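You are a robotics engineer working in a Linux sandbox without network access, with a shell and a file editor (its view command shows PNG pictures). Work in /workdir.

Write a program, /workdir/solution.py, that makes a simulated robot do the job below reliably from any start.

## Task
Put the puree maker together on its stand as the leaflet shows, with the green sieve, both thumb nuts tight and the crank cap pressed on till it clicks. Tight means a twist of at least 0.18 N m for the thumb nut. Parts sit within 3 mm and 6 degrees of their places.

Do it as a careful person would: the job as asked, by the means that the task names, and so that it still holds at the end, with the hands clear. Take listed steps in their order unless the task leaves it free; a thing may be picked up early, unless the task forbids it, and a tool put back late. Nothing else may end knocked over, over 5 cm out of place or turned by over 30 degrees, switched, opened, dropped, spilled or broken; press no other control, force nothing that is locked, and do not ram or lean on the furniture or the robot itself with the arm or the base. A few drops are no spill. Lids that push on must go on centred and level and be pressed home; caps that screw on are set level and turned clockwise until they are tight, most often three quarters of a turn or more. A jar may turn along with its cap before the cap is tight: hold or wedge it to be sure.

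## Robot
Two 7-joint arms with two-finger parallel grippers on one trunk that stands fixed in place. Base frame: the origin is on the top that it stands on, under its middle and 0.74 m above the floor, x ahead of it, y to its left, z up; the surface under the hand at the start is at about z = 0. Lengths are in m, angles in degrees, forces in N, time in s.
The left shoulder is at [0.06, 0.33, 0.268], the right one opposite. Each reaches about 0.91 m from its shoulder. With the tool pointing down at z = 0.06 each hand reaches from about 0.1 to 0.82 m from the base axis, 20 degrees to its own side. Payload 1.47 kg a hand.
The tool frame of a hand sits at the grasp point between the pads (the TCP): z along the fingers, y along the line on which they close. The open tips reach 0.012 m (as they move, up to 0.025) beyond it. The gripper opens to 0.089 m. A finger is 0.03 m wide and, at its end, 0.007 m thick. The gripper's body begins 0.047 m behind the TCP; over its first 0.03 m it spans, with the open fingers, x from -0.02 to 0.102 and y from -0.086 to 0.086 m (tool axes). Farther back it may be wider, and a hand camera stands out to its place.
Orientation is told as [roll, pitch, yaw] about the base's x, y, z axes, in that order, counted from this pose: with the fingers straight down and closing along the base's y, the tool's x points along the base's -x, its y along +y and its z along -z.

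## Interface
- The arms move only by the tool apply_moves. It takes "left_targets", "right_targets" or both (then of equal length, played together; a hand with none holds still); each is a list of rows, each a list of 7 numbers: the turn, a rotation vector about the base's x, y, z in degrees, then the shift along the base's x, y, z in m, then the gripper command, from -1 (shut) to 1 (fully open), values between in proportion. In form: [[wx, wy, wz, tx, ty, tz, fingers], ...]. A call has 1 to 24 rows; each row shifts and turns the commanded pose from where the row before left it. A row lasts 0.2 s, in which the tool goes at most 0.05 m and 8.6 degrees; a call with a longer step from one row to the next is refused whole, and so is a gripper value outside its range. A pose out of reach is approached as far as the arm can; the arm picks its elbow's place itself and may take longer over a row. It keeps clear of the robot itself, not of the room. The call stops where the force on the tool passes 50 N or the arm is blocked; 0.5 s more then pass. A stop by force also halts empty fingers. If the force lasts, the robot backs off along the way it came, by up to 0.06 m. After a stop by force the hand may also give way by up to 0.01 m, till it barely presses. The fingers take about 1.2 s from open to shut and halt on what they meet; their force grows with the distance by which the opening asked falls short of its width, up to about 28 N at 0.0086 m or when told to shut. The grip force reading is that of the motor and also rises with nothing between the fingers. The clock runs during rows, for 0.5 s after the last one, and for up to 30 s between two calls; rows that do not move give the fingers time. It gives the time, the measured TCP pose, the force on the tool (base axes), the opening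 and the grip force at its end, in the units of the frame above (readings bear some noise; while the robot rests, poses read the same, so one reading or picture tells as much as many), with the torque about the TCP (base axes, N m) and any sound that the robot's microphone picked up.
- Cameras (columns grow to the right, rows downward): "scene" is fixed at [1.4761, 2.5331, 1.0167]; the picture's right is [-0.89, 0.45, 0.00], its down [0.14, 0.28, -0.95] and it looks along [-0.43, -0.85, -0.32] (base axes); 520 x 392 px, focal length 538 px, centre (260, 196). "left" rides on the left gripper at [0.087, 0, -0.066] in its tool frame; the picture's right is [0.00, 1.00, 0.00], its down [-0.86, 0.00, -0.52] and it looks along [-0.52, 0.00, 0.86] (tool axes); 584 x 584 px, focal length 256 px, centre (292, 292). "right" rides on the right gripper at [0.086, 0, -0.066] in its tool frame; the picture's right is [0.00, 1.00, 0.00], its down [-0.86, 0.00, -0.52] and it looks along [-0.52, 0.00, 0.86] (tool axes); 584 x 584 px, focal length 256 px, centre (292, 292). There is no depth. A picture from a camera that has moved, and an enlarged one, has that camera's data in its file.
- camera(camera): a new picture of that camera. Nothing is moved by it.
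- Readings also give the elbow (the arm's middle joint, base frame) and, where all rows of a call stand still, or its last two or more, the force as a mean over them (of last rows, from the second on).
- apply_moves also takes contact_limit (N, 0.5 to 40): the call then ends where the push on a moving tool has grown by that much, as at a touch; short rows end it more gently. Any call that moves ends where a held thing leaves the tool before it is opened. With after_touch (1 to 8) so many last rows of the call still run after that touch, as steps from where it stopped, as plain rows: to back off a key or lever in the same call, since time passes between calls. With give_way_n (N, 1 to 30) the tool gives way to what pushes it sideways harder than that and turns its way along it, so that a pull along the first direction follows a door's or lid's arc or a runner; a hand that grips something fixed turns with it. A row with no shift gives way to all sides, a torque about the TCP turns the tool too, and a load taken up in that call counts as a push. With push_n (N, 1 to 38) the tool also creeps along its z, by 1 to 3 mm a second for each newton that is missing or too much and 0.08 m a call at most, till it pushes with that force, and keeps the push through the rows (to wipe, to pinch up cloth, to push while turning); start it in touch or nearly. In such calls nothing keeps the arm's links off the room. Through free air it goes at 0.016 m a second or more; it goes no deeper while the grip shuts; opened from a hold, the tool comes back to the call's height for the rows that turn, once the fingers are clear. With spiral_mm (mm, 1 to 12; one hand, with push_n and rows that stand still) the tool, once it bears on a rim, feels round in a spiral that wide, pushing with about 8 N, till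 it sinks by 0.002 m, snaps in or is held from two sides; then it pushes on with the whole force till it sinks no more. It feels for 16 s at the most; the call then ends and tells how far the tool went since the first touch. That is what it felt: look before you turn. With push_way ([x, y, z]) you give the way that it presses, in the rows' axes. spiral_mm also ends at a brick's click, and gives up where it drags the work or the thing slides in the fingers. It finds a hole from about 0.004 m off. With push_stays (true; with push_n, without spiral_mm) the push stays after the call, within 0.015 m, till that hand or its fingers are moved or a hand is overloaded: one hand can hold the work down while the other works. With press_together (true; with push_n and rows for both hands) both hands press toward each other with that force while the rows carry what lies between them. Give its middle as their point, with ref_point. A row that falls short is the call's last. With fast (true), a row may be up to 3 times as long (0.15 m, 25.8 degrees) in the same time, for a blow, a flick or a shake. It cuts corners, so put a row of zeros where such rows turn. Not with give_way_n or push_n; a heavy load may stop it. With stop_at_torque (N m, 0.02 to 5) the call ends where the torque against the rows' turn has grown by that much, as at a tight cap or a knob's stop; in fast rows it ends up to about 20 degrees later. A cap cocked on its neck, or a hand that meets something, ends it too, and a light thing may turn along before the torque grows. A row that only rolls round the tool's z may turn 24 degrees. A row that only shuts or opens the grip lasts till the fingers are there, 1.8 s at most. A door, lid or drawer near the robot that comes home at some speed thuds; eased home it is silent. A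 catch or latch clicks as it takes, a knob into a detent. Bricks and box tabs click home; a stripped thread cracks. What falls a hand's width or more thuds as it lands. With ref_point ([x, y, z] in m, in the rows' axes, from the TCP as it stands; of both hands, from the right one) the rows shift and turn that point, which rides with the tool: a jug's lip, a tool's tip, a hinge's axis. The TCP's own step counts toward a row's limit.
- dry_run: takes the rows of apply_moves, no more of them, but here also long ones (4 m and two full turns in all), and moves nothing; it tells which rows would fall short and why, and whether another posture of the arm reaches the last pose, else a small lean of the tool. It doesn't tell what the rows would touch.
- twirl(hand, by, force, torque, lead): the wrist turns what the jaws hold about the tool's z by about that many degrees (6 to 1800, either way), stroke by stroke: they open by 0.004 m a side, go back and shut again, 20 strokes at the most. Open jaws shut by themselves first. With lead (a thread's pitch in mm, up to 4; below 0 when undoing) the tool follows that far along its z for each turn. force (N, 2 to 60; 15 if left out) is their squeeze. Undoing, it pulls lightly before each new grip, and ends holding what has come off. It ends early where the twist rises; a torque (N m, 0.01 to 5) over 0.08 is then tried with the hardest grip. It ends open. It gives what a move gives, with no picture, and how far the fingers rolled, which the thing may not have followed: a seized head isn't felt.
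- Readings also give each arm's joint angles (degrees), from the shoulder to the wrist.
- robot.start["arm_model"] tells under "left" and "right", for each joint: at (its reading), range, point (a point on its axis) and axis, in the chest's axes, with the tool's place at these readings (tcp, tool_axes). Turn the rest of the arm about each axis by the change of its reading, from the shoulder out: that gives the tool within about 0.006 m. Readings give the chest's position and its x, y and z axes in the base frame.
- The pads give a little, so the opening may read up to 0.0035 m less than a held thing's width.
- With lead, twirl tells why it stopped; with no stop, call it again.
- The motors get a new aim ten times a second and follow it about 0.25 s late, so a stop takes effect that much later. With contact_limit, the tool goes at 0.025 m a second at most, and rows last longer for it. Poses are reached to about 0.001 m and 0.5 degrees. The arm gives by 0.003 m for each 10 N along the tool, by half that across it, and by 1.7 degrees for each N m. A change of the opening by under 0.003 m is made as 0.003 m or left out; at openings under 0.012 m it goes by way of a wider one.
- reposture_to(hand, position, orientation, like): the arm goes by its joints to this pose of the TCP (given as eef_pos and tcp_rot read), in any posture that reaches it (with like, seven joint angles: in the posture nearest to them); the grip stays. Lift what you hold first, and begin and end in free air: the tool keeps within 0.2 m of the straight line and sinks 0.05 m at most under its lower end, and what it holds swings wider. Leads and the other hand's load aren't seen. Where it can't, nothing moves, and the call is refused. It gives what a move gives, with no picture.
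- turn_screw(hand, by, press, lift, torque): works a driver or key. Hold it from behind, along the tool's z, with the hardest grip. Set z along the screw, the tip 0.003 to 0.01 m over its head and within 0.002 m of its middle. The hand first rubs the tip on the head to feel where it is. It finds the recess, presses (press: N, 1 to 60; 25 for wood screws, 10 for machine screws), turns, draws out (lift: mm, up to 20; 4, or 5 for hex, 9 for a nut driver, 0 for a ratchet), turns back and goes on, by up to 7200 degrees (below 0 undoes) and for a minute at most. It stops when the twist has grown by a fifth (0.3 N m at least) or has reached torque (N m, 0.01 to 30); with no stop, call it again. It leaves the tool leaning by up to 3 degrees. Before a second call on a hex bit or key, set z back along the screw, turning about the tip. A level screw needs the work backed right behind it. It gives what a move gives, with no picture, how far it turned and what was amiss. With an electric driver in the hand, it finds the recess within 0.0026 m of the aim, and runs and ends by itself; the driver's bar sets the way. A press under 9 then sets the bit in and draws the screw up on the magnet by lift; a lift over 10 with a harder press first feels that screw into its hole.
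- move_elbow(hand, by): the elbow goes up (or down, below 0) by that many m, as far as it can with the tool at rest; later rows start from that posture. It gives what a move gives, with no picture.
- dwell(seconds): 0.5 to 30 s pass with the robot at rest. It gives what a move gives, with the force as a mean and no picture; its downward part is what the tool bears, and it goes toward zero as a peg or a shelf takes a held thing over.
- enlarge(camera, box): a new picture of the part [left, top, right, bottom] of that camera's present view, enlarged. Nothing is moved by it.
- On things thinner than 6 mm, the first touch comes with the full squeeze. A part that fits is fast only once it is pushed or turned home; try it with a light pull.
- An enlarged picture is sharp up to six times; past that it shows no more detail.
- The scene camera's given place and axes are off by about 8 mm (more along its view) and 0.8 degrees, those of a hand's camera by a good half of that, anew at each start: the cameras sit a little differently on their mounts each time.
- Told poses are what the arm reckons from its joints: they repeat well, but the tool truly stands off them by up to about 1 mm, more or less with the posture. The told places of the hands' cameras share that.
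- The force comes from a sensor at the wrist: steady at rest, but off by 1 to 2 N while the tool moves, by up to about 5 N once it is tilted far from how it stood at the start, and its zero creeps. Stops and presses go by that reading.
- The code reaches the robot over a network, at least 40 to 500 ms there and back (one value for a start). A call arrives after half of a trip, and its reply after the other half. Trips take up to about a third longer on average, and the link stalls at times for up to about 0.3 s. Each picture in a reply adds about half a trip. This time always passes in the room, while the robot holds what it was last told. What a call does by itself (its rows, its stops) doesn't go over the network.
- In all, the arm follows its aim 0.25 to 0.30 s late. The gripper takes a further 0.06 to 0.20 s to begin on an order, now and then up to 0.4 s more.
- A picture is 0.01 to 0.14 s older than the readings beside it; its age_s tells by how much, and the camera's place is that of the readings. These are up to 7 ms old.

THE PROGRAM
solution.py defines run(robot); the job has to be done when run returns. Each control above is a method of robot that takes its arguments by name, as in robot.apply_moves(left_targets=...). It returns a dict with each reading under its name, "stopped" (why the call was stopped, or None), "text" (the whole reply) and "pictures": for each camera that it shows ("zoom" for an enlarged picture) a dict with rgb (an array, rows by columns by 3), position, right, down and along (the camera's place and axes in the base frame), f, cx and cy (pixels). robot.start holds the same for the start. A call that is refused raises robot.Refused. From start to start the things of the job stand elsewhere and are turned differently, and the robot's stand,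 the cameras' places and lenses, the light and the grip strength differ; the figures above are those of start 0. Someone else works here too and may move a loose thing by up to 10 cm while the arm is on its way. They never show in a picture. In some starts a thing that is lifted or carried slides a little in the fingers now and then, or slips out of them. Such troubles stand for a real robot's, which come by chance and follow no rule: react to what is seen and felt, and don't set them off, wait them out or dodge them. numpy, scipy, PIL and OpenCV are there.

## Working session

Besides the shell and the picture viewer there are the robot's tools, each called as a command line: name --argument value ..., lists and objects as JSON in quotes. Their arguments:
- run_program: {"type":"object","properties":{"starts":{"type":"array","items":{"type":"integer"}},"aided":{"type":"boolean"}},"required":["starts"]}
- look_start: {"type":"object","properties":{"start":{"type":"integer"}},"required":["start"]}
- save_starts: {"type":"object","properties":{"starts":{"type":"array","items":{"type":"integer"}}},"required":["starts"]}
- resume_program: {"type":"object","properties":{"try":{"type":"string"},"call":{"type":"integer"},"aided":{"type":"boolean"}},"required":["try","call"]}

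Start 0 reads:
t: 0.0
left_eef_pos: [0.3014, 0.4534, 0.4051]
left_tcp_rot: [0.0, -0.1, 0.2]
left_contact_force: [0.0, 0.0, 0.0]
left_ft_torque: [0.0, 0.0, 0.0]
left_width: 0.089
left_finger_force: 0.1
left_joint angles: [-51.3, -39.1, 14.1, 120.0, 9.0, 98.0, 141.2]
left_elbow: [-0.0211, 0.2089, 0.5271]
right_eef_pos: [0.3876, 0.0587, 0.3325]
right_tcp_rot: [0.0, -0.1, 0.0]
right_contact_force: [0.0, 0.0, 0.0]
right_ft_torque: [0.0, 0.0, 0.0]
right_width: 0.089
right_finger_force: 0.0
right_joint angles: [45.6, 5.8, 4.5, 92.9, -0.5, 81.2, -129.7]
right_elbow: [0.1142, -0.269, 0.5539]
chest position: [-0.0001, 0.0001, 0.2681]
chest axes: [[1.0, 0.0004, 0.0], [-0.0004, 1.0, 0.0], [0.0, 0.0, 1.0]]
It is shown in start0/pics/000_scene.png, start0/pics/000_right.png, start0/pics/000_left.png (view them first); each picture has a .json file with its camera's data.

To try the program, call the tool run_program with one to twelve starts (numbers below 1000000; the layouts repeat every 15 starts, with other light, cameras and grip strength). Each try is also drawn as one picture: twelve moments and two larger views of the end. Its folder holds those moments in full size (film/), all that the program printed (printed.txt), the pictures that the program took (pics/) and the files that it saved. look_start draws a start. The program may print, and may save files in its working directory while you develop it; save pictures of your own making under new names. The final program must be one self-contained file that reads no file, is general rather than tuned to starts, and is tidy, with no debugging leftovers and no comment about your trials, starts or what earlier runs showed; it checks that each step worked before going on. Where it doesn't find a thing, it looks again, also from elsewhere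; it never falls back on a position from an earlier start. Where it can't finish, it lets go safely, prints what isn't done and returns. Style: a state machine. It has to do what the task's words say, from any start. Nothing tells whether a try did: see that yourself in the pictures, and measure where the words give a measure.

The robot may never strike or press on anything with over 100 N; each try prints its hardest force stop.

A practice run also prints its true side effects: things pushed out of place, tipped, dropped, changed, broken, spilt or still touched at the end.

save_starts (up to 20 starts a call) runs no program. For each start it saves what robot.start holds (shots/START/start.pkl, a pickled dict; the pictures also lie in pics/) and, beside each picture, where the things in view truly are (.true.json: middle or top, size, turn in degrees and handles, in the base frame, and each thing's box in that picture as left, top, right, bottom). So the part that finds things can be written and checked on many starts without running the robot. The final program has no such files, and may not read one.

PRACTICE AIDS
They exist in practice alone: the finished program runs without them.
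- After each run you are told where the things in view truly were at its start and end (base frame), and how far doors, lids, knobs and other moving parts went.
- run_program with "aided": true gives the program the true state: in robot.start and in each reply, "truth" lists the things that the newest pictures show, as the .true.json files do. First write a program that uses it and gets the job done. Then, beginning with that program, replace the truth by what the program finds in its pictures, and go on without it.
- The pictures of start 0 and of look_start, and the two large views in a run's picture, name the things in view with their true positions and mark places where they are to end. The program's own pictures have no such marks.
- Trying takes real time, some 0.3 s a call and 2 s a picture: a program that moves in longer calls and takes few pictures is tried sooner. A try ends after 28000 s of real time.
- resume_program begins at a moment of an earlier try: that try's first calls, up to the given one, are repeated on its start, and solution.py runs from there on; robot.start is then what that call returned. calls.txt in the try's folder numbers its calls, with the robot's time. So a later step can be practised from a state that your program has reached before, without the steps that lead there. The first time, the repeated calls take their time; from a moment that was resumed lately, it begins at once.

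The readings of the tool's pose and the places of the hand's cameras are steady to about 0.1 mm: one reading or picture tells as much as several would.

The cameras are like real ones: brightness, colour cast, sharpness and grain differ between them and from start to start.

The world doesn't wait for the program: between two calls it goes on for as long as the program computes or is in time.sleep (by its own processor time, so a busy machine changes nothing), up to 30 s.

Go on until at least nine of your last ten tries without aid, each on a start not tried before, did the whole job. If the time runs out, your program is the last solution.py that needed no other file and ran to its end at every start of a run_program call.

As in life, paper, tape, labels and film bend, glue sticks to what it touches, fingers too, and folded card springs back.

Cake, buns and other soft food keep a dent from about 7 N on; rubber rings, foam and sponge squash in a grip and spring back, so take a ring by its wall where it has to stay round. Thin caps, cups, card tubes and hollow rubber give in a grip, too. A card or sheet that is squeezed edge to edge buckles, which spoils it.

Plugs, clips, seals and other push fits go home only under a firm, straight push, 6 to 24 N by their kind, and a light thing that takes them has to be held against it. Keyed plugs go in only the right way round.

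```bash
cd /workdir; ls -laR . | head -50; cat start0/pics/*.json; nproc; free -g; python3 -c "import sys; print(sys.version)"; pip list 2>/dev/null
```

```text
.:
total 16
drwxr-xr-x  4 agent agent 4096 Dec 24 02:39 .
drwxr-xr-x 22 root  root  4096 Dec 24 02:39 ..
drwxr-xr-x  2 agent agent 4096 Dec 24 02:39 pics
drwxr-xr-x  3 agent agent 4096 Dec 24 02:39 start0

./pics:
total 8
drwxr-xr-x 2 agent agent 4096 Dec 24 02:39 .
drwxr-xr-x 4 agent agent 4096 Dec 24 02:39 ..

./start0:
total 12
drwxr-xr-x 3 agent agent 4096 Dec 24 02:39 .
drwxr-xr-x 4 agent agent 4096 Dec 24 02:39 ..
drwxr-xr-x 2 agent agent 4096 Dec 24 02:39 pics

./start0/pics:
total 1244
drwxr-xr-x 2 agent agent   4096 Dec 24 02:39 .
drwxr-xr-x 3 agent agent   4096 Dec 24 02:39 ..
-rw-r--r-- 1 agent agent    194 Jan  1  1970 000_left.json
-rw-r--r-- 1 agent agent 441743 Jan  1  1970 000_left.png
-rw-r--r-- 1 agent agent    195 Jan  1  1970 000_right.json
-rw-r--r-- 1 agent agent 467841 Jan  1  1970 000_right.png
-rw-r--r-- 1 agent agent    198 Jan  1  1970 000_scene.json
-rw-r--r-- 1 agent agent 337927 Jan  1  1970 000_scene.png
{"position": [0.2143, 0.4532, 0.4702], "right": [-0.0033, 1.0, 0.0001], "down": [0.8539, 0.0027, 0.5203], "along": [0.5203, 0.0019, -0.854], "f": 256.3, "cx": 292.0, "cy": 292.0, "age_s": 0.079}{"position": [0.3004, 0.0599, 0.3987], "right": [0.0005, 1.0, 0.0013], "down": [0.8545, -0.0011, 0.5196], "along": [0.5196, 0.0009, -0.8545], "f": 256.3, "cx": 292.0, "cy": 292.0, "age_s": 0.068}{"position": [1.4761, 2.5331, 1.0167], "right": [-0.8917, 0.4527, 0.0], "down": [0.1434, 0.2824, -0.9485], "along": [-0.4294, -0.8458, -0.3167], "f": 538.5, "cx": 260.0, "cy": 196.0, "age_s": 0.078}2
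               total        used        free      shared  buff/cache   available
Mem:               3           0           3           0           0           3
Swap:              0           0           0
3.13.15 (main, Aug  5 2026, 12:25:43) [GCC 15.3.0]
```

View /workdir/start0/pics/000_scene.png

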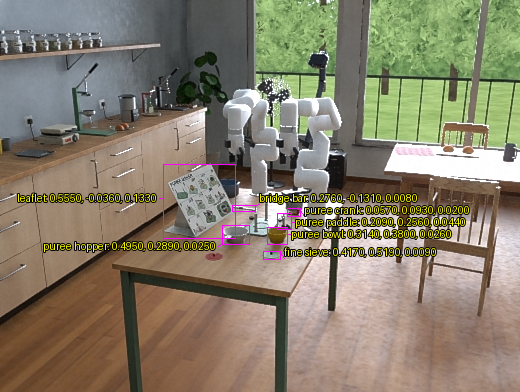

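View /workdir/start0/pics/000_right.png

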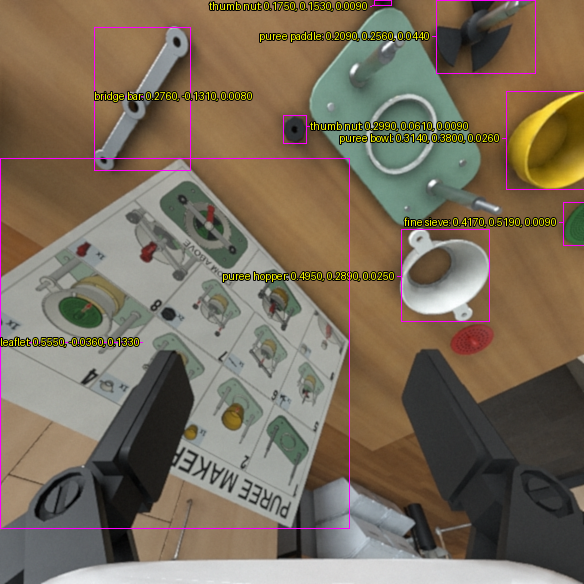

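View /workdir/start0/pics/000_left.png

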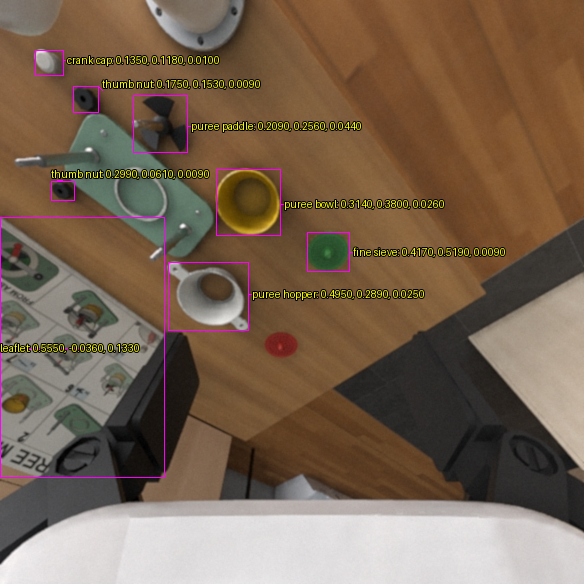

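save_starts --starts '[0,1,2,3,4,5,6,7,8,9,10,11,12,13,14]'

```text
shots/0: start.pkl, pics/000_scene.true.json, pics/000_right.true.json, pics/000_left.true.json
shots/1: start.pkl, pics/000_scene.true.json, pics/000_right.true.json, pics/000_left.true.json
shots/2: start.pkl, pics/000_scene.true.json, pics/000_right.true.json, pics/000_left.true.json
shots/3: start.pkl, pics/000_scene.true.json, pics/000_right.true.json, pics/000_left.true.json
shots/4: start.pkl, pics/000_scene.true.json, pics/000_right.true.json, pics/000_left.true.json
shots/5: start.pkl, pics/000_scene.true.json, pics/000_right.true.json, pics/000_left.true.json
shots/6: start.pkl, pics/000_scene.true.json, pics/000_right.true.json, pics/000_left.true.json
shots/7: start.pkl, pics/000_scene.true.json, pics/000_right.true.json, pics/000_left.true.json
shots/8: start.pkl, pics/000_scene.true.json, pics/000_right.true.json, pics/000_left.true.json
shots/9: start.pkl, pics/000_scene.true.json, pics/000_right.true.json, pics/000_left.true.json
shots/10: start.pkl, pics/000_scene.true.json, pics/000_right.true.json, pics/000_left.true.json
shots/11: start.pkl, pics/000_scene.true.json, pics/000_right.true.json, pics/000_left.true.json
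shots/12: start.pkl, pics/000_scene.true.json, pics/000_right.true.json, pics/000_left.true.json
shots/13: start.pkl, pics/000_scene.true.json, pics/000_right.true.json, pics/000_left.true.json
shots/14: start.pkl, pics/000_scene.true.json, pics/000_right.true.json, pics/000_left.true.json
```

```bash
cd /workdir; ls -R shots | head -40; for f in shots/0/pics/*.true.json; do echo $f; cat $f; echo; done; python3 -c "import numpy, scipy, cv2, PIL; print(numpy.__version__, scipy.__version__, cv2.__version__, PIL.__version__)"
```

```text
shots:
0
1
10
11
12
13
14
2
3
4
5
6
7
8
9

shots/0:
pics
start.pkl

shots/0/pics:
000_left.json
000_left.png
000_left.true.json
000_right.json
000_right.png
000_right.true.json
000_scene.json
000_scene.png
000_scene.true.json

shots/1:
pics
start.pkl

shots/1/pics:
000_left.json
000_left.png
000_left.true.json
shots/0/pics/000_left.true.json
{"time_s": 0.0, "things": [{"name": "puree bowl", "centre": [0.314, 0.38, 0.026], "size": [0.1, 0.098, 0.052], "yaw": -173.0, "tilt": 0, "foot_top_z": [0.0, 0.052], "box": [216, 169, 280, 235]}, {"name": "puree hopper", "centre": [0.495, 0.289, 0.025], "size": [0.196, 0.128, 0.05], "yaw": -141.0, "tilt": 0, "foot_top_z": [0.0, 0.05], "box": [168, 262, 248, 330]}, {"name": "fine sieve", "centre": [0.417, 0.519, 0.009], "size": [0.082, 0.082, 0.018], "yaw": -38.0, "tilt": 0, "foot_top_z": [0.0, 0.018], "box": [307, 232, 349, 271]}, {"name": "puree paddle", "centre": [0.209, 0.256, 0.044], "size": [0.075, 0.072, 0.088], "yaw": 144.0, "tilt": 0, "foot_top_z": [0.0, 0.088], "box": [133, 95, 187, 152]}, {"name": "bridge bar", "centre": [0.276, -0.131, 0.008], "size": [0.194, 0.025, 0.016], "yaw": -47.0, "tilt": 0, "foot_top_z": [0.0, 0.016]}, {"name": "puree crank", "centre": [0.057, 0.093, 0.02], "size": [0.073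, 0.025, 0.04], "yaw": 144.0, "tilt": 0, "foot_top_z": [0.0, 0.04]}, {"name": "thumb nut", "centre": [0.299, 0.061, 0.009], "size": [0.029, 0.029, 0.017], "yaw": -39.0, "tilt": 0, "foot_top_z": [0.0, 0.017], "box": [51, 181, 74, 200]}, {"name": "thumb nut", "centre": [0.175, 0.153, 0.009], "size": [0.029, 0.029, 0.017], "yaw": -40.0, "tilt": 0, "foot_top_z": [0.0, 0.017], "box": [73, 86, 98, 112]}, {"name": "crank cap", "centre": [0.135, 0.118, 0.01], "size": [0.023, 0.023, 0.019], "yaw": 51.0, "tilt": 0, "foot_top_z": [0.0, 0.019], "box": [35, 50, 63, 75]}, {"name": "leaflet", "centre": [0.555, -0.036, 0.133], "size": [0.42, 0.193, 0.265], "yaw": -141.0, "tilt": 0, "foot_top_z": [0.0, 0.265], "box": [0, 217, 164, 477]}]}
shots/0/pics/000_right.true.json
{"time_s": 0.0, "things": [{"name": "puree bowl", "centre": [0.314, 0.38, 0.026], "size": [0.1, 0.098, 0.052], "yaw": -173.0, "tilt": 0, "foot_top_z": [0.0, 0.052], "box": [506, 91, 584, 189]}, {"name": "puree hopper", "centre": [0.495, 0.289, 0.025], "size": [0.196, 0.128, 0.05], "yaw": -141.0, "tilt": 0, "foot_top_z": [0.0, 0.05], "box": [401, 229, 489, 321]}, {"name": "fine sieve", "centre": [0.417, 0.519, 0.009], "size": [0.082, 0.082, 0.018], "yaw": -38.0, "tilt": 0, "foot_top_z": [0.0, 0.018], "box": [563, 202, 584, 245]}, {"name": "puree paddle", "centre": [0.209, 0.256, 0.044], "size": [0.075, 0.072, 0.088], "yaw": 144.0, "tilt": 0, "foot_top_z": [0.0, 0.088], "box": [436, 0, 535, 73]}, {"name": "bridge bar", "centre": [0.276, -0.131, 0.008], "size": [0.194, 0.025, 0.016], "yaw": -47.0, "tilt": 0, "foot_top_z": [0.0, 0.016], "box": [94, 27, 190, 170]}, {"name": "puree crank", "centre": [0.057, 0.093, 0.02], "size": [0.073, 0.025, 0.04], "yaw": 144.0, "tilt": 0, "foot_top_z": [0.0, 0.04]}, {"name": "thumb nut", "centre":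 [0.299, 0.061, 0.009], "size": [0.029, 0.029, 0.017], "yaw": -39.0, "tilt": 0, "foot_top_z": [0.0, 0.017], "box": [283, 115, 306, 143]}, {"name": "thumb nut", "centre": [0.175, 0.153, 0.009], "size": [0.029, 0.029, 0.017], "yaw": -40.0, "tilt": 0, "foot_top_z": [0.0, 0.017], "box": [374, 0, 391, 5]}, {"name": "crank cap", "centre": [0.135, 0.118, 0.01], "size": [0.023, 0.023, 0.019], "yaw": 51.0, "tilt": 0, "foot_top_z": [0.0, 0.019]}, {"name": "leaflet", "centre": [0.555, -0.036, 0.133], "size": [0.42, 0.193, 0.265], "yaw": -141.0, "tilt": 0, "foot_top_z": [0.0, 0.265], "box": [0, 158, 349, 528]}]}
shots/0/pics/000_scene.true.json
{"time_s": 0.0, "things": [{"name": "puree bowl", "centre": [0.314, 0.38, 0.026], "size": [0.1, 0.098, 0.052], "yaw": -173.0, "tilt": 0, "foot_top_z": [0.0, 0.052], "box": [267, 227, 287, 244]}, {"name": "puree hopper", "centre": [0.495, 0.289, 0.025], "size": [0.196, 0.128, 0.05], "yaw": -141.0, "tilt": 0, "foot_top_z": [0.0, 0.05], "box": [222, 225, 249, 244]}, {"name": "fine sieve", "centre": [0.417, 0.519, 0.009], "size": [0.082, 0.082, 0.018], "yaw": -38.0, "tilt": 0, "foot_top_z": [0.0, 0.018], "box": [263, 251, 280, 259]}, {"name": "puree paddle", "centre": [0.209, 0.256, 0.044], "size": [0.075, 0.072, 0.088], "yaw": 144.0, "tilt": 0, "foot_top_z": [0.0, 0.088], "box": [277, 213, 291, 229]}, {"name": "bridge bar", "centre": [0.276, -0.131, 0.008], "size": [0.194, 0.025, 0.016], "yaw": -47.0, "tilt": 0, "foot_top_z": [0.0, 0.016], "box": [232, 205, 255, 211]}, {"name": "puree crank", "centre": [0.057, 0.093, 0.02], "size": [0.073, 0.025, 0.04], "yaw": 144.0, "tilt": 0, "foot_top_z": [0.0, 0.04], "box": [287, 208, 300, 216]}, {"name": "thumb nut", "centre": [0.299, 0.061, 0.009], "size": [0.029, 0.029, 0.017], "yaw": -39.0, "tilt": 0, "foot_top_z":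 [0.0, 0.017]}, {"name": "thumb nut", "centre": [0.175, 0.153, 0.009], "size": [0.029, 0.029, 0.017], "yaw": -40.0, "tilt": 0, "foot_top_z": [0.0, 0.017]}, {"name": "crank cap", "centre": [0.135, 0.118, 0.01], "size": [0.023, 0.023, 0.019], "yaw": 51.0, "tilt": 0, "foot_top_z": [0.0, 0.019]}, {"name": "leaflet", "centre": [0.555, -0.036, 0.133], "size": [0.42, 0.193, 0.265], "yaw": -141.0, "tilt": 0, "foot_top_z": [0.0, 0.265], "box": [163, 164, 235, 238]}]}
2.3.5 1.16.1 4.12.0 12.3.0
```

```bash
cd /workdir; cat > show_truth.py <<'E'
import json,sys,pickle
for s in range(15):
    print('--',s)
    seen={}
    for c in ['scene','left','right']:
        for t in json.load(open(f'shots/{s}/pics/000_{c}.true.json'))['things']:
            k=(t['name'],tuple(t['centre']))
            seen[k]=t
    for k,t in seen.items():
        print('  ',t['name'],t['centre'],t['size'],t['yaw'],{kk:v for kk,v in t.items() if kk not in('name','centre','size','yaw','tilt','foot_top_z','box')})
    st=pickle.load(open(f'shots/{s}/start.pkl','rb'))
    print('  L',st['left_eef_pos'],st['left_tcp_rot'],'R',st['right_eef_pos'],st['right_tcp_rot'])
E
python3 show_truth.py; python3 -c "
import pickle
st=pickle.load(open('shots/0/start.pkl','rb'))
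for k,v in st.items():
    if k!='pictures': print(k,repr(v))
print({k:{a:(b if a!='rgb' else b.shape) for a,b in v.items()} for k,v in st['pictures'].items()})
"
```

```text
-- 0
   puree bowl [0.314, 0.38, 0.026] [0.1, 0.098, 0.052] -173.0 {}
   puree hopper [0.495, 0.289, 0.025] [0.196, 0.128, 0.05] -141.0 {}
   fine sieve [0.417, 0.519, 0.009] [0.082, 0.082, 0.018] -38.0 {}
   puree paddle [0.209, 0.256, 0.044] [0.075, 0.072, 0.088] 144.0 {}
   bridge bar [0.276, -0.131, 0.008] [0.194, 0.025, 0.016] -47.0 {}
   puree crank [0.057, 0.093, 0.02] [0.073, 0.025, 0.04] 144.0 {}
   thumb nut [0.299, 0.061, 0.009] [0.029, 0.029, 0.017] -39.0 {}
   thumb nut [0.175, 0.153, 0.009] [0.029, 0.029, 0.017] -40.0 {}
   crank cap [0.135, 0.118, 0.01] [0.023, 0.023, 0.019] 51.0 {}
   leaflet [0.555, -0.036, 0.133] [0.42, 0.193, 0.265] -141.0 {}
  L [0.3014, 0.4534, 0.4051] [0.0, -0.1, 0.2] R [0.3876, 0.0587, 0.3325] [0.0, -0.1, 0.0]
-- 1
   puree bowl [0.104, -0.128, 0.026] [0.1, 0.098, 0.052] 87.0 {}
   puree hopper [0.287, -0.029, 0.025] [0.196, 0.128, 0.05] -115.0 {}
   fine sieve [0.223, -0.292, 0.009] [0.082, 0.082, 0.018] 65.0 {}
   puree paddle [0.456, -0.222, 0.044] [0.075, 0.072, 0.088] -158.0 {}
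   bridge bar [0.459, -0.451, 0.008] [0.194, 0.025, 0.016] -79.0 {}
   puree crank [0.539, -0.302, 0.02] [0.073, 0.025, 0.04] -128.0 {}
   thumb nut [0.633, -0.351, 0.009] [0.029, 0.029, 0.017] 162.0 {}
   thumb nut [0.445, -0.075, 0.009] [0.029, 0.029, 0.017] -76.0 {}
   crank cap [0.395, -0.135, 0.01] [0.023, 0.023, 0.019] 54.0 {}
   leaflet [0.503, 0.08, 0.133] [0.42, 0.193, 0.265] -45.0 {}
  L [0.3183, -0.0365, 0.4116] [0.0, 0.0, 0.0] R [0.327, -0.3301, 0.3569] [0.0, 0.0, 0.0]
-- 2
   puree bowl [0.336, 0.438, 0.026] [0.1, 0.098, 0.052] -8.0 {}
   puree hopper [0.526, 0.31, 0.025] [0.196, 0.128, 0.05] -124.0 {}
   fine sieve [0.473, 0.505, 0.009] [0.082, 0.082, 0.018] -8.0 {}
   puree paddle [0.266, 0.02, 0.044] [0.075, 0.072, 0.088] 32.0 {}
   bridge bar [0.093, 0.021, 0.008] [0.194, 0.025, 0.016] -44.0 {}
   puree crank [0.159, 0.17, 0.02] [0.073, 0.025, 0.04] -155.0 {}
   thumb nut [0.282, -0.165, 0.009] [0.029, 0.029, 0.017] 80.0 {}
   thumb nut [0.353, 0.049, 0.009] [0.029, 0.029, 0.017] 89.0 {}
   crank cap [0.398, 0.098, 0.01] [0.023, 0.023, 0.019] 150.0 {}
   leaflet [0.628, 0.006, 0.133] [0.42, 0.193, 0.265] -139.0 {}
   coarse sieve [0.661, 0.421, 0.009] [0.082, 0.082, 0.018] -135.0 {}
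  L [0.3903, 0.5083, 0.3344] [0.0, 0.0, 0.0] R [0.3893, 0.0404, 0.3308] [0.0, 0.0, 0.0]
-- 3
   puree bowl [0.196, 0.412, 0.026] [0.1, 0.098, 0.052] -168.0 {}
   puree hopper [0.374, 0.412, 0.025] [0.196, 0.128, 0.05] -89.0 {}
   fine sieve [0.08, 0.591, 0.009] [0.082, 0.082, 0.018] -35.0 {}
   puree paddle [0.401, 0.241, 0.044] [0.075, 0.072, 0.088] -13.0 {}
   bridge bar [0.052, 0.168, 0.008] [0.194, 0.025, 0.016] 38.0 {}
   puree crank [0.277, -0.106, 0.02] [0.073, 0.025, 0.04] 47.0 {}
   thumb nut [0.364, 0.164, 0.009] [0.029, 0.029, 0.017] -13.0 {}
   thumb nut [0.274, 0.066, 0.009] [0.029, 0.029, 0.017] 15.0 {}
   crank cap [0.136, 0.028, 0.01] [0.023, 0.023, 0.019] -124.0 {}
   coarse sieve [0.32, 0.615, 0.009] [0.082, 0.082, 0.018] -90.0 {}
   leaflet [0.589, 0.151, 0.133] [0.42, 0.193, 0.265] -94.0 {}
  L [0.4158, 0.4878, 0.3057] [0.0, -0.1, 0.0] R [0.3173, 0.0439, 0.3686] [0.0, 0.0, 0.0]
-- 4
   puree bowl [0.36, -0.065, 0.026] [0.1, 0.098, 0.052] -165.0 {}
   puree hopper [0.238, 0.072, 0.025] [0.196, 0.128, 0.05] -44.0 {}
   fine sieve [0.099, -0.165, 0.009] [0.082, 0.082, 0.018] -111.0 {}
   puree paddle [0.435, -0.308, 0.044] [0.075, 0.072, 0.088] 172.0 {}
   bridge bar [0.303, -0.456, 0.008] [0.194, 0.025, 0.016] 157.0 {}
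   puree crank [0.478, -0.434, 0.02] [0.073, 0.025, 0.04] -26.0 {}
   thumb nut [0.177, -0.297, 0.009] [0.029, 0.029, 0.017] -109.0 {}
   thumb nut [0.541, -0.199, 0.009] [0.029, 0.029, 0.017] -16.0 {}
   crank cap [0.586, -0.225, 0.01] [0.023, 0.023, 0.019] 162.0 {}
   leaflet [0.547, 0.043, 0.133] [0.42, 0.193, 0.265] -49.0 {}
  L [0.4621, -0.0222, 0.3205] [0.0, 0.0, -0.1] R [0.3346, -0.4413, 0.3785] [-0.1, 0.0, 0.0]
-- 5
   puree bowl [0.439, 0.361, 0.026] [0.1, 0.098, 0.052] -140.0 {}
   puree hopper [0.543, 0.266, 0.025] [0.196, 0.128, 0.05] -133.0 {}
   fine sieve [0.511, 0.506, 0.009] [0.082, 0.082, 0.018] -92.0 {}
   puree paddle [0.244, 0.034, 0.044] [0.075, 0.072, 0.088] -21.0 {}
   bridge bar [0.171, -0.088, 0.008] [0.194, 0.025, 0.016] 142.0 {}
   puree crank [0.097, 0.141, 0.02] [0.073, 0.025, 0.04] 90.0 {}
   thumb nut [0.314, 0.321, 0.009] [0.029, 0.029, 0.017] 1.0 {}
   thumb nut [0.428, 0.185, 0.009] [0.029, 0.029, 0.017] 124.0 {}
   crank cap [0.331, 0.095, 0.01] [0.023, 0.023, 0.019] -166.0 {}
   leaflet [0.556, 0.007, 0.133] [0.42, 0.193, 0.265] -135.0 {}
   coarse sieve [0.661, 0.421, 0.009] [0.082, 0.082, 0.018] -135.0 {}
  L [0.3859, 0.5117, 0.3123] [0.0, 0.0, 0.0] R [0.3912, 0.0126, 0.4056] [-0.1, 0.0, 0.1]
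-- 6
   puree bowl [0.395, -0.084, 0.026] [0.1, 0.098, 0.052] -130.0 {}
   puree hopper [0.238, 0.05, 0.025] [0.196, 0.128, 0.05] 146.0 {}
   fine sieve [0.004, -0.141, 0.009] [0.082, 0.082, 0.018] 23.0 {}
   puree paddle [0.49, -0.166, 0.044] [0.075, 0.072, 0.088] -110.0 {}
   bridge bar [0.354, -0.421, 0.008] [0.194, 0.025, 0.016] 13.0 {}
   puree crank [0.627, -0.266, 0.02] [0.073, 0.025, 0.04] -166.0 {}
   thumb nut [0.195, -0.234, 0.009] [0.029, 0.029, 0.017] -29.0 {}
   thumb nut [0.483, -0.327, 0.009] [0.029, 0.029, 0.017] 166.0 {}
   crank cap [0.52, -0.466, 0.01] [0.023, 0.023, 0.019] -74.0 {}
   leaflet [0.535, 0.082, 0.133] [0.42, 0.193, 0.265] -39.0 {}
  L [0.3876, -0.0564, 0.3278] [0.0, 0.0, 0.0] R [0.4341, -0.3303, 0.3281] [0.0, 0.0, 0.0]
-- 7
   puree bowl [0.018, -0.194, 0.026] [0.1, 0.098, 0.052] -23.0 {}
   puree hopper [0.24, -0.024, 0.025] [0.196, 0.128, 0.05] 57.0 {}
   fine sieve [0.105, 0.05, 0.009] [0.082, 0.082, 0.018] 44.0 {}
   puree paddle [0.225, -0.414, 0.044] [0.075, 0.072, 0.088] -24.0 {}
   bridge bar [0.59, -0.508, 0.008] [0.194, 0.025, 0.016] -60.0 {}
   puree crank [0.302, -0.472, 0.02] [0.073, 0.025, 0.04] -129.0 {}
   thumb nut [0.243, -0.267, 0.009] [0.029, 0.029, 0.017] 132.0 {}
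   thumb nut [0.373, -0.348, 0.009] [0.029, 0.029, 0.017] -179.0 {}
   crank cap [0.426, -0.229, 0.01] [0.023, 0.023, 0.019] 89.0 {}
   leaflet [0.609, -0.03, 0.133] [0.42, 0.193, 0.265] -42.0 {}
  L [0.3914, -0.009, 0.3897] [0.0, 0.0, 0.0] R [0.4521, -0.483, 0.3825] [0.1, 0.0, -0.2]
-- 8
   puree bowl [0.024, 0.21, 0.026] [0.1, 0.098, 0.052] -93.0 {}
   puree hopper [0.258, 0.25, 0.025] [0.196, 0.128, 0.05] 89.0 {}
   fine sieve [0.124, 0.48, 0.009] [0.082, 0.082, 0.018] 11.0 {}
   puree paddle [0.241, -0.046, 0.044] [0.075, 0.072, 0.088] -66.0 {}
   bridge bar [0.056, -0.205, 0.008] [0.194, 0.025, 0.016] 5.0 {}
   puree crank [0.241, -0.193, 0.02] [0.073, 0.025, 0.04] -92.0 {}
   thumb nut [0.147, -0.101, 0.009] [0.029, 0.029, 0.017] -28.0 {}
   thumb nut [0.362, 0.055, 0.009] [0.029, 0.029, 0.017] -121.0 {}
   crank cap [0.329, -0.189, 0.01] [0.023, 0.023, 0.019] 99.0 {}
   stoneware crock [0.55, -0.345, 0.043] [0.146, 0.142, 0.085] -90.0 {}
   coarse sieve [0.27, 0.515, 0.009] [0.082, 0.082, 0.018] -90.0 {}
  L [0.3927, 0.422, 0.3692] [-0.1, 0.0, 0.1] R [0.4339, -0.3297, 0.3572] [0.0, 0.0, 0.0]
-- 9
   puree bowl [0.271, 0.357, 0.026] [0.1, 0.098, 0.052] -111.0 {}
   puree hopper [0.52, 0.219, 0.025] [0.196, 0.128, 0.05] -134.0 {}
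   fine sieve [0.43, 0.538, 0.009] [0.082, 0.082, 0.018] 97.0 {}
   puree paddle [0.206, -0.066, 0.044] [0.075, 0.072, 0.088] -91.0 {}
   bridge bar [0.342, -0.072, 0.008] [0.194, 0.025, 0.016] 58.0 {}
   puree crank [0.177, 0.228, 0.02] [0.073, 0.025, 0.04] 57.0 {}
   thumb nut [0.15, 0.129, 0.009] [0.029, 0.029, 0.017] -106.0 {}
   thumb nut [0.371, 0.105, 0.009] [0.029, 0.029, 0.017] 117.0 {}
   crank cap [0.116, -0.202, 0.01] [0.023, 0.023, 0.019] 38.0 {}
   leaflet [0.595, -0.032, 0.133] [0.42, 0.193, 0.265] -134.0 {}
  L [0.3921, 0.5038, 0.3628] [0.0, 0.0, 0.0] R [0.3852, 0.0706, 0.308] [0.0, -0.1, 0.0]
-- 10
   puree bowl [0.281, 0.401, 0.026] [0.1, 0.098, 0.052] 26.0 {}
   puree hopper [0.517, 0.293, 0.025] [0.196, 0.128, 0.05] -24.0 {}
   fine sieve [0.603, 0.534, 0.009] [0.082, 0.082, 0.018] 86.0 {}
   puree paddle [0.177, 0.114, 0.045] [0.075, 0.072, 0.088] -31.0 {}
   bridge bar [0.167, -0.182, 0.008] [0.194, 0.025, 0.016] -13.0 {}
   puree crank [0.384, 0.035, 0.02] [0.073, 0.025, 0.04] 77.0 {}
   thumb nut [0.347, 0.101, 0.009] [0.029, 0.029, 0.017] 102.0 {}
   crank cap [0.232, -0.035, 0.01] [0.023, 0.023, 0.019] 179.0 {}
   leaflet [0.607, -0.016, 0.133] [0.42, 0.193, 0.265] -130.0 {}
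  L [0.4501, 0.4899, 0.4042] [0.0, 0.0, 0.0] R [0.386, 0.0671, 0.3327] [0.0, 0.0, 0.0]
-- 11
   puree bowl [0.434, 0.118, 0.026] [0.1, 0.098, 0.052] -147.0 {}
   puree hopper [0.546, 0.264, 0.025] [0.196, 0.128, 0.05] -131.0 {}
   fine sieve [0.345, 0.397, 0.009] [0.082, 0.082, 0.018] 51.0 {}
   puree paddle [0.331, 0.02, 0.044] [0.075, 0.072, 0.088] 34.0 {}
   bridge bar [0.024, 0.139, 0.008] [0.194, 0.025, 0.016] -22.0 {}
   puree crank [0.138, 0.062, 0.02] [0.073, 0.025, 0.04] -151.0 {}
   thumb nut [0.199, -0.158, 0.009] [0.029, 0.029, 0.017] 94.0 {}
   thumb nut [0.19, 0.287, 0.009] [0.029, 0.029, 0.017] -158.0 {}
   crank cap [0.115, -0.083, 0.01] [0.023, 0.023, 0.019] -94.0 {}
   leaflet [0.609, 0.007, 0.133] [0.42, 0.193, 0.265] -127.0 {}
   coarse sieve [0.661, 0.421, 0.009] [0.082, 0.082, 0.018] -135.0 {}
  L [0.363, 0.361, 0.3127] [0.0, 0.0, 0.0] R [0.3905, 0.0322, 0.3516] [0.0, 0.0, 0.0]
-- 12
   puree bowl [0.171, -0.224, 0.026] [0.1, 0.098, 0.052] -139.0 {}
   puree hopper [0.277, -0.023, 0.025] [0.196, 0.128, 0.05] 75.0 {}
   fine sieve [0.091, -0.11, 0.009] [0.082, 0.082, 0.018] -56.0 {}
   puree paddle [0.488, -0.23, 0.044] [0.075, 0.072, 0.088] 4.0 {}
   bridge bar [0.382, -0.445, 0.008] [0.194, 0.025, 0.016] 128.0 {}
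   puree crank [0.597, -0.309, 0.02] [0.073, 0.025, 0.04] 166.0 {}
   thumb nut [0.415, -0.159, 0.009] [0.029, 0.029, 0.017] -42.0 {}
   thumb nut [0.311, -0.312, 0.009] [0.029, 0.029, 0.017] 122.0 {}
   crank cap [0.697, -0.269, 0.01] [0.023, 0.023, 0.019] 32.0 {}
   leaflet [0.569, 0.013, 0.133] [0.42, 0.193, 0.265] -44.0 {}
  L [0.3188, -0.0318, 0.3888] [0.0, 0.0, -0.1] R [0.3609, -0.493, 0.3354] [-0.1, -0.1, 0.0]
-- 13
   puree bowl [0.093, 0.167, 0.026] [0.1, 0.098, 0.052] 174.0 {}
   puree hopper [0.353, 0.301, 0.025] [0.196, 0.128, 0.05] -87.0 {}
   fine sieve [0.213, 0.404, 0.009] [0.082, 0.082, 0.018] 91.0 {}
   puree paddle [0.312, -0.139, 0.044] [0.075, 0.072, 0.088] 149.0 {}
   bridge bar [0.179, -0.118, 0.008] [0.194, 0.025, 0.016] 80.0 {}
   puree crank [0.396, 0.124, 0.02] [0.073, 0.025, 0.04] -33.0 {}
   thumb nut [0.077, -0.087, 0.009] [0.029, 0.029, 0.017] -70.0 {}
   thumb nut [0.46, -0.139, 0.009] [0.029, 0.029, 0.017] -78.0 {}
   crank cap [0.394, -0.303, 0.01] [0.023, 0.023, 0.019] 91.0 {}
   leaflet [0.572, 0.185, 0.133] [0.42, 0.193, 0.265] -89.0 {}
   coarse sieve [0.32, 0.515, 0.009] [0.082, 0.082, 0.018] -90.0 {}
  L [0.4122, 0.2108, 0.3088] [0.0, -0.1, 0.0] R [0.3753, -0.1097, 0.372] [0.0, 0.0, 0.1]
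-- 14
   puree bowl [0.375, 0.413, 0.026] [0.1, 0.098, 0.052] -156.0 {}
   puree hopper [0.551, 0.262, 0.025] [0.196, 0.128, 0.05] -132.0 {}
   fine sieve [0.46, 0.523, 0.009] [0.082, 0.082, 0.018] -10.0 {}
   puree paddle [0.181, -0.155, 0.044] [0.075, 0.072, 0.088] -133.0 {}
   bridge bar [0.117, -0.024, 0.008] [0.194, 0.025, 0.016] 43.0 {}
   puree crank [0.325, 0.041, 0.02] [0.073, 0.025, 0.04] -63.0 {}
   thumb nut [0.264, 0.306, 0.009] [0.029, 0.029, 0.017] 9.0 {}
   thumb nut [0.397, 0.134, 0.009] [0.029, 0.029, 0.017] 10.0 {}
   leaflet [0.555, -0.033, 0.133] [0.42, 0.193, 0.265] -129.0 {}
  L [0.3628, 0.5422, 0.3328] [0.0, 0.0, 0.0] R [0.3873, 0.0553, 0.3382] [0.1, 0.1, 0.1]
stopped None
text 't: 0.0\nleft_eef_pos: [0.3014, 0.4534, 0.4051]\nleft_tcp_rot: [0.0, -0.1, 0.2]\nleft_contact_force: [0.0, 0.0, 0.0]\nleft_ft_torque: [0.0, 0.0, 0.0]\nleft_width: 0.089\nleft_finger_force: 0.1\nleft_joint angles: [-51.3, -39.1, 14.1, 120.0, 9.0, 98.0, 141.2]\nleft_elbow: [-0.0211, 0.2089, 0.5271]\nright_eef_pos: [0.3876, 0.0587, 0.3325]\nright_tcp_rot: [0.0, -0.1, 0.0]\nright_contact_force: [0.0, 0.0, 0.0]\nright_ft_torque: [0.0, 0.0, 0.0]\nright_width: 0.089\nright_finger_force: 0.0\nright_joint angles: [45.6, 5.8, 4.5, 92.9, -0.5, 81.2, -129.7]\nright_elbow: [0.1142, -0.269, 0.5539]\nchest position: [-0.0001, 0.0001, 0.2681]\nchest axes: [[1.0, 0.0004, 0.0], [-0.0004, 1.0, 0.0], [0.0, 0.0, 1.0]]'
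t 0.0
left_eef_pos [0.3014, 0.4534, 0.4051]
left_tcp_rot [0.0, -0.1, 0.2]
left_contact_force [0.0, 0.0, 0.0]
left_ft_torque [0.0, 0.0, 0.0]
left_width 0.089
left_finger_force 0.1
left_joint angles [-51.3, -39.1, 14.1, 120.0, 9.0, 98.0, 141.2]
left_elbow [-0.0211, 0.2089, 0.5271]
right_eef_pos [0.3876, 0.0587, 0.3325]
right_tcp_rot [0.0, -0.1, 0.0]
right_contact_force [0.0, 0.0, 0.0]
right_ft_torque [0.0, 0.0, 0.0]
right_width 0.089
right_finger_force 0.0
right_joint angles [45.6, 5.8, 4.5, 92.9, -0.5, 81.2, -129.7]
right_elbow [0.1142, -0.269, 0.5539]
chest position [-0.0001, 0.0001, 0.2681]
chest axes [[1.0, 0.0004, 0.0], [-0.0004, 1.0, 0.0], [0.0, 0.0, 1.0]]
arm_model {'left': {'at': [-51.27, -39.12, 14.12, 120.03, 9.03, 98.03, 141.21], 'range': [[-175.0, 175.0], [-116.0, 118.0], [-175.0, 175.0], [-3.0, 181.0], [-175.0, 175.0], [-95.0, 178.0], [-175.0, 175.0]], 'point': [[0.06, 0.33, 0.0], [0.06, 0.33, 0.0], [-0.0557, 0.1858, 0.2273], [-0.021, 0.2086, 0.2595], [0.2419, 0.4055, 0.3837], [0.2419, 0.4055, 0.3837], [0.3012, 0.4533, 0.2868]], 'axis': [[0.0, 0.0, -1.0], [-0.7801, 0.6257, 0.0], [0.3948, 0.4922, -0.7758], [-0.6381, 0.7544, 0.1539], [-0.7699, -0.6223, -0.1415], [-0.6285, 0.7778, -0.0015], [-0.0023, 0.0, 1.0]], 'slides': [False, False, False, False, False, False, False], 'tcp': [0.3015, 0.4533, 0.137], 'tool_axes': [[-1.0, -0.0025, -0.0023], [-0.0025, 1.0, -0.0001], [0.0023, 0.0, -1.0]]}, 'right': {'at': [45.63, 5.76, 4.52, 92.95, -0.48, 81.24, -129.72], 'range': [[-175.0, 175.0], [-116.0, 118.0], [-175.0, 175.0], [-3.0, 181.0], [-175.0, 175.0], [-95.0, 178.0], [-175.0, 175.0]], 'point': [[0.06, -0.33, 0.0], [0.06, -0.33, 0.0], [0.0806, -0.309, 0.2916], [0.114, -0.2688, 0.2863], [0.3387, -0.0001, 0.3111], [0.3387, -0.0001, 0.3111], [0.3874, 0.0583, 0.2142]], 'axis':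 [[0.0, 0.0, 1.0], [-0.7149, 0.6992, 0.0], [0.0702, 0.0718, 0.9949], [-0.7675, 0.641, 0.0079], [0.6327, 0.7595, -0.1511], [-0.7684, 0.64, -0.0003], [0.001, 0.0007, -1.0]], 'slides': [False, False, False, False, False, False, False], 'tcp': [0.3876, 0.0585, 0.0644], 'tool_axes': [[-1.0, 0.0012, -0.001], [0.0012, 1.0, 0.0007], [0.001, 0.0007, -1.0]]}}
{'scene': {'position': array([1.4761, 2.5331, 1.0167]), 'right': array([-0.8917,  0.4527,  0.    ]), 'down': array([ 0.1434,  0.2824, -0.9485]), 'along': array([-0.4294, -0.8458, -0.3167]), 'f': 538.5, 'cx': 260.0, 'cy': 196.0, 'age_s': 0.078, 'rgb': (392, 520, 3)}, 'right': {'position': array([0.3004, 0.0599, 0.3987]), 'right': array([5.0e-04, 1.0e+00, 1.3e-03]), 'down': array([ 0.8545, -0.0011,  0.5196]), 'along': array([ 0.5196,  0.0009, -0.8545]), 'f': 256.3, 'cx': 292.0, 'cy': 292.0, 'age_s': 0.068, 'rgb': (584, 584, 3)}, 'left': {'position': array([0.2143, 0.4532, 0.4702]), 'right': array([-3.3e-03,  1.0e+00,  1.0e-04]), 'down': array([0.8539, 0.0027, 0.5203]), 'along': array([ 0.5203,  0.0019, -0.854 ]), 'f': 256.3, 'cx': 292.0, 'cy': 292.0, 'age_s': 0.079, 'rgb': (584, 584, 3)}}
```

```bash
cd /workdir; mkdir -p tmp; python3 -c "
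from PIL import Image
for g in range(3):
    W=Image.new('RGB',(584*3,584*2+0))
    W=Image.new('RGB',(400*5,400*2+300))
    for i in range(5):
        s=g*5+i
        W.paste(Image.open(f'shots/{s}/pics/000_left.png').resize((400,400)),(i*400,0))
        W.paste(Image.open(f'shots/{s}/pics/000_right.png').resize((400,400)),(i*400,400))
        W.paste(Image.open(f'shots/{s}/pics/000_scene.png').resize((400,300)),(i*400,800))
    W.save(f'tmp/m{g}.png')
"
```

```text
(no output)
```

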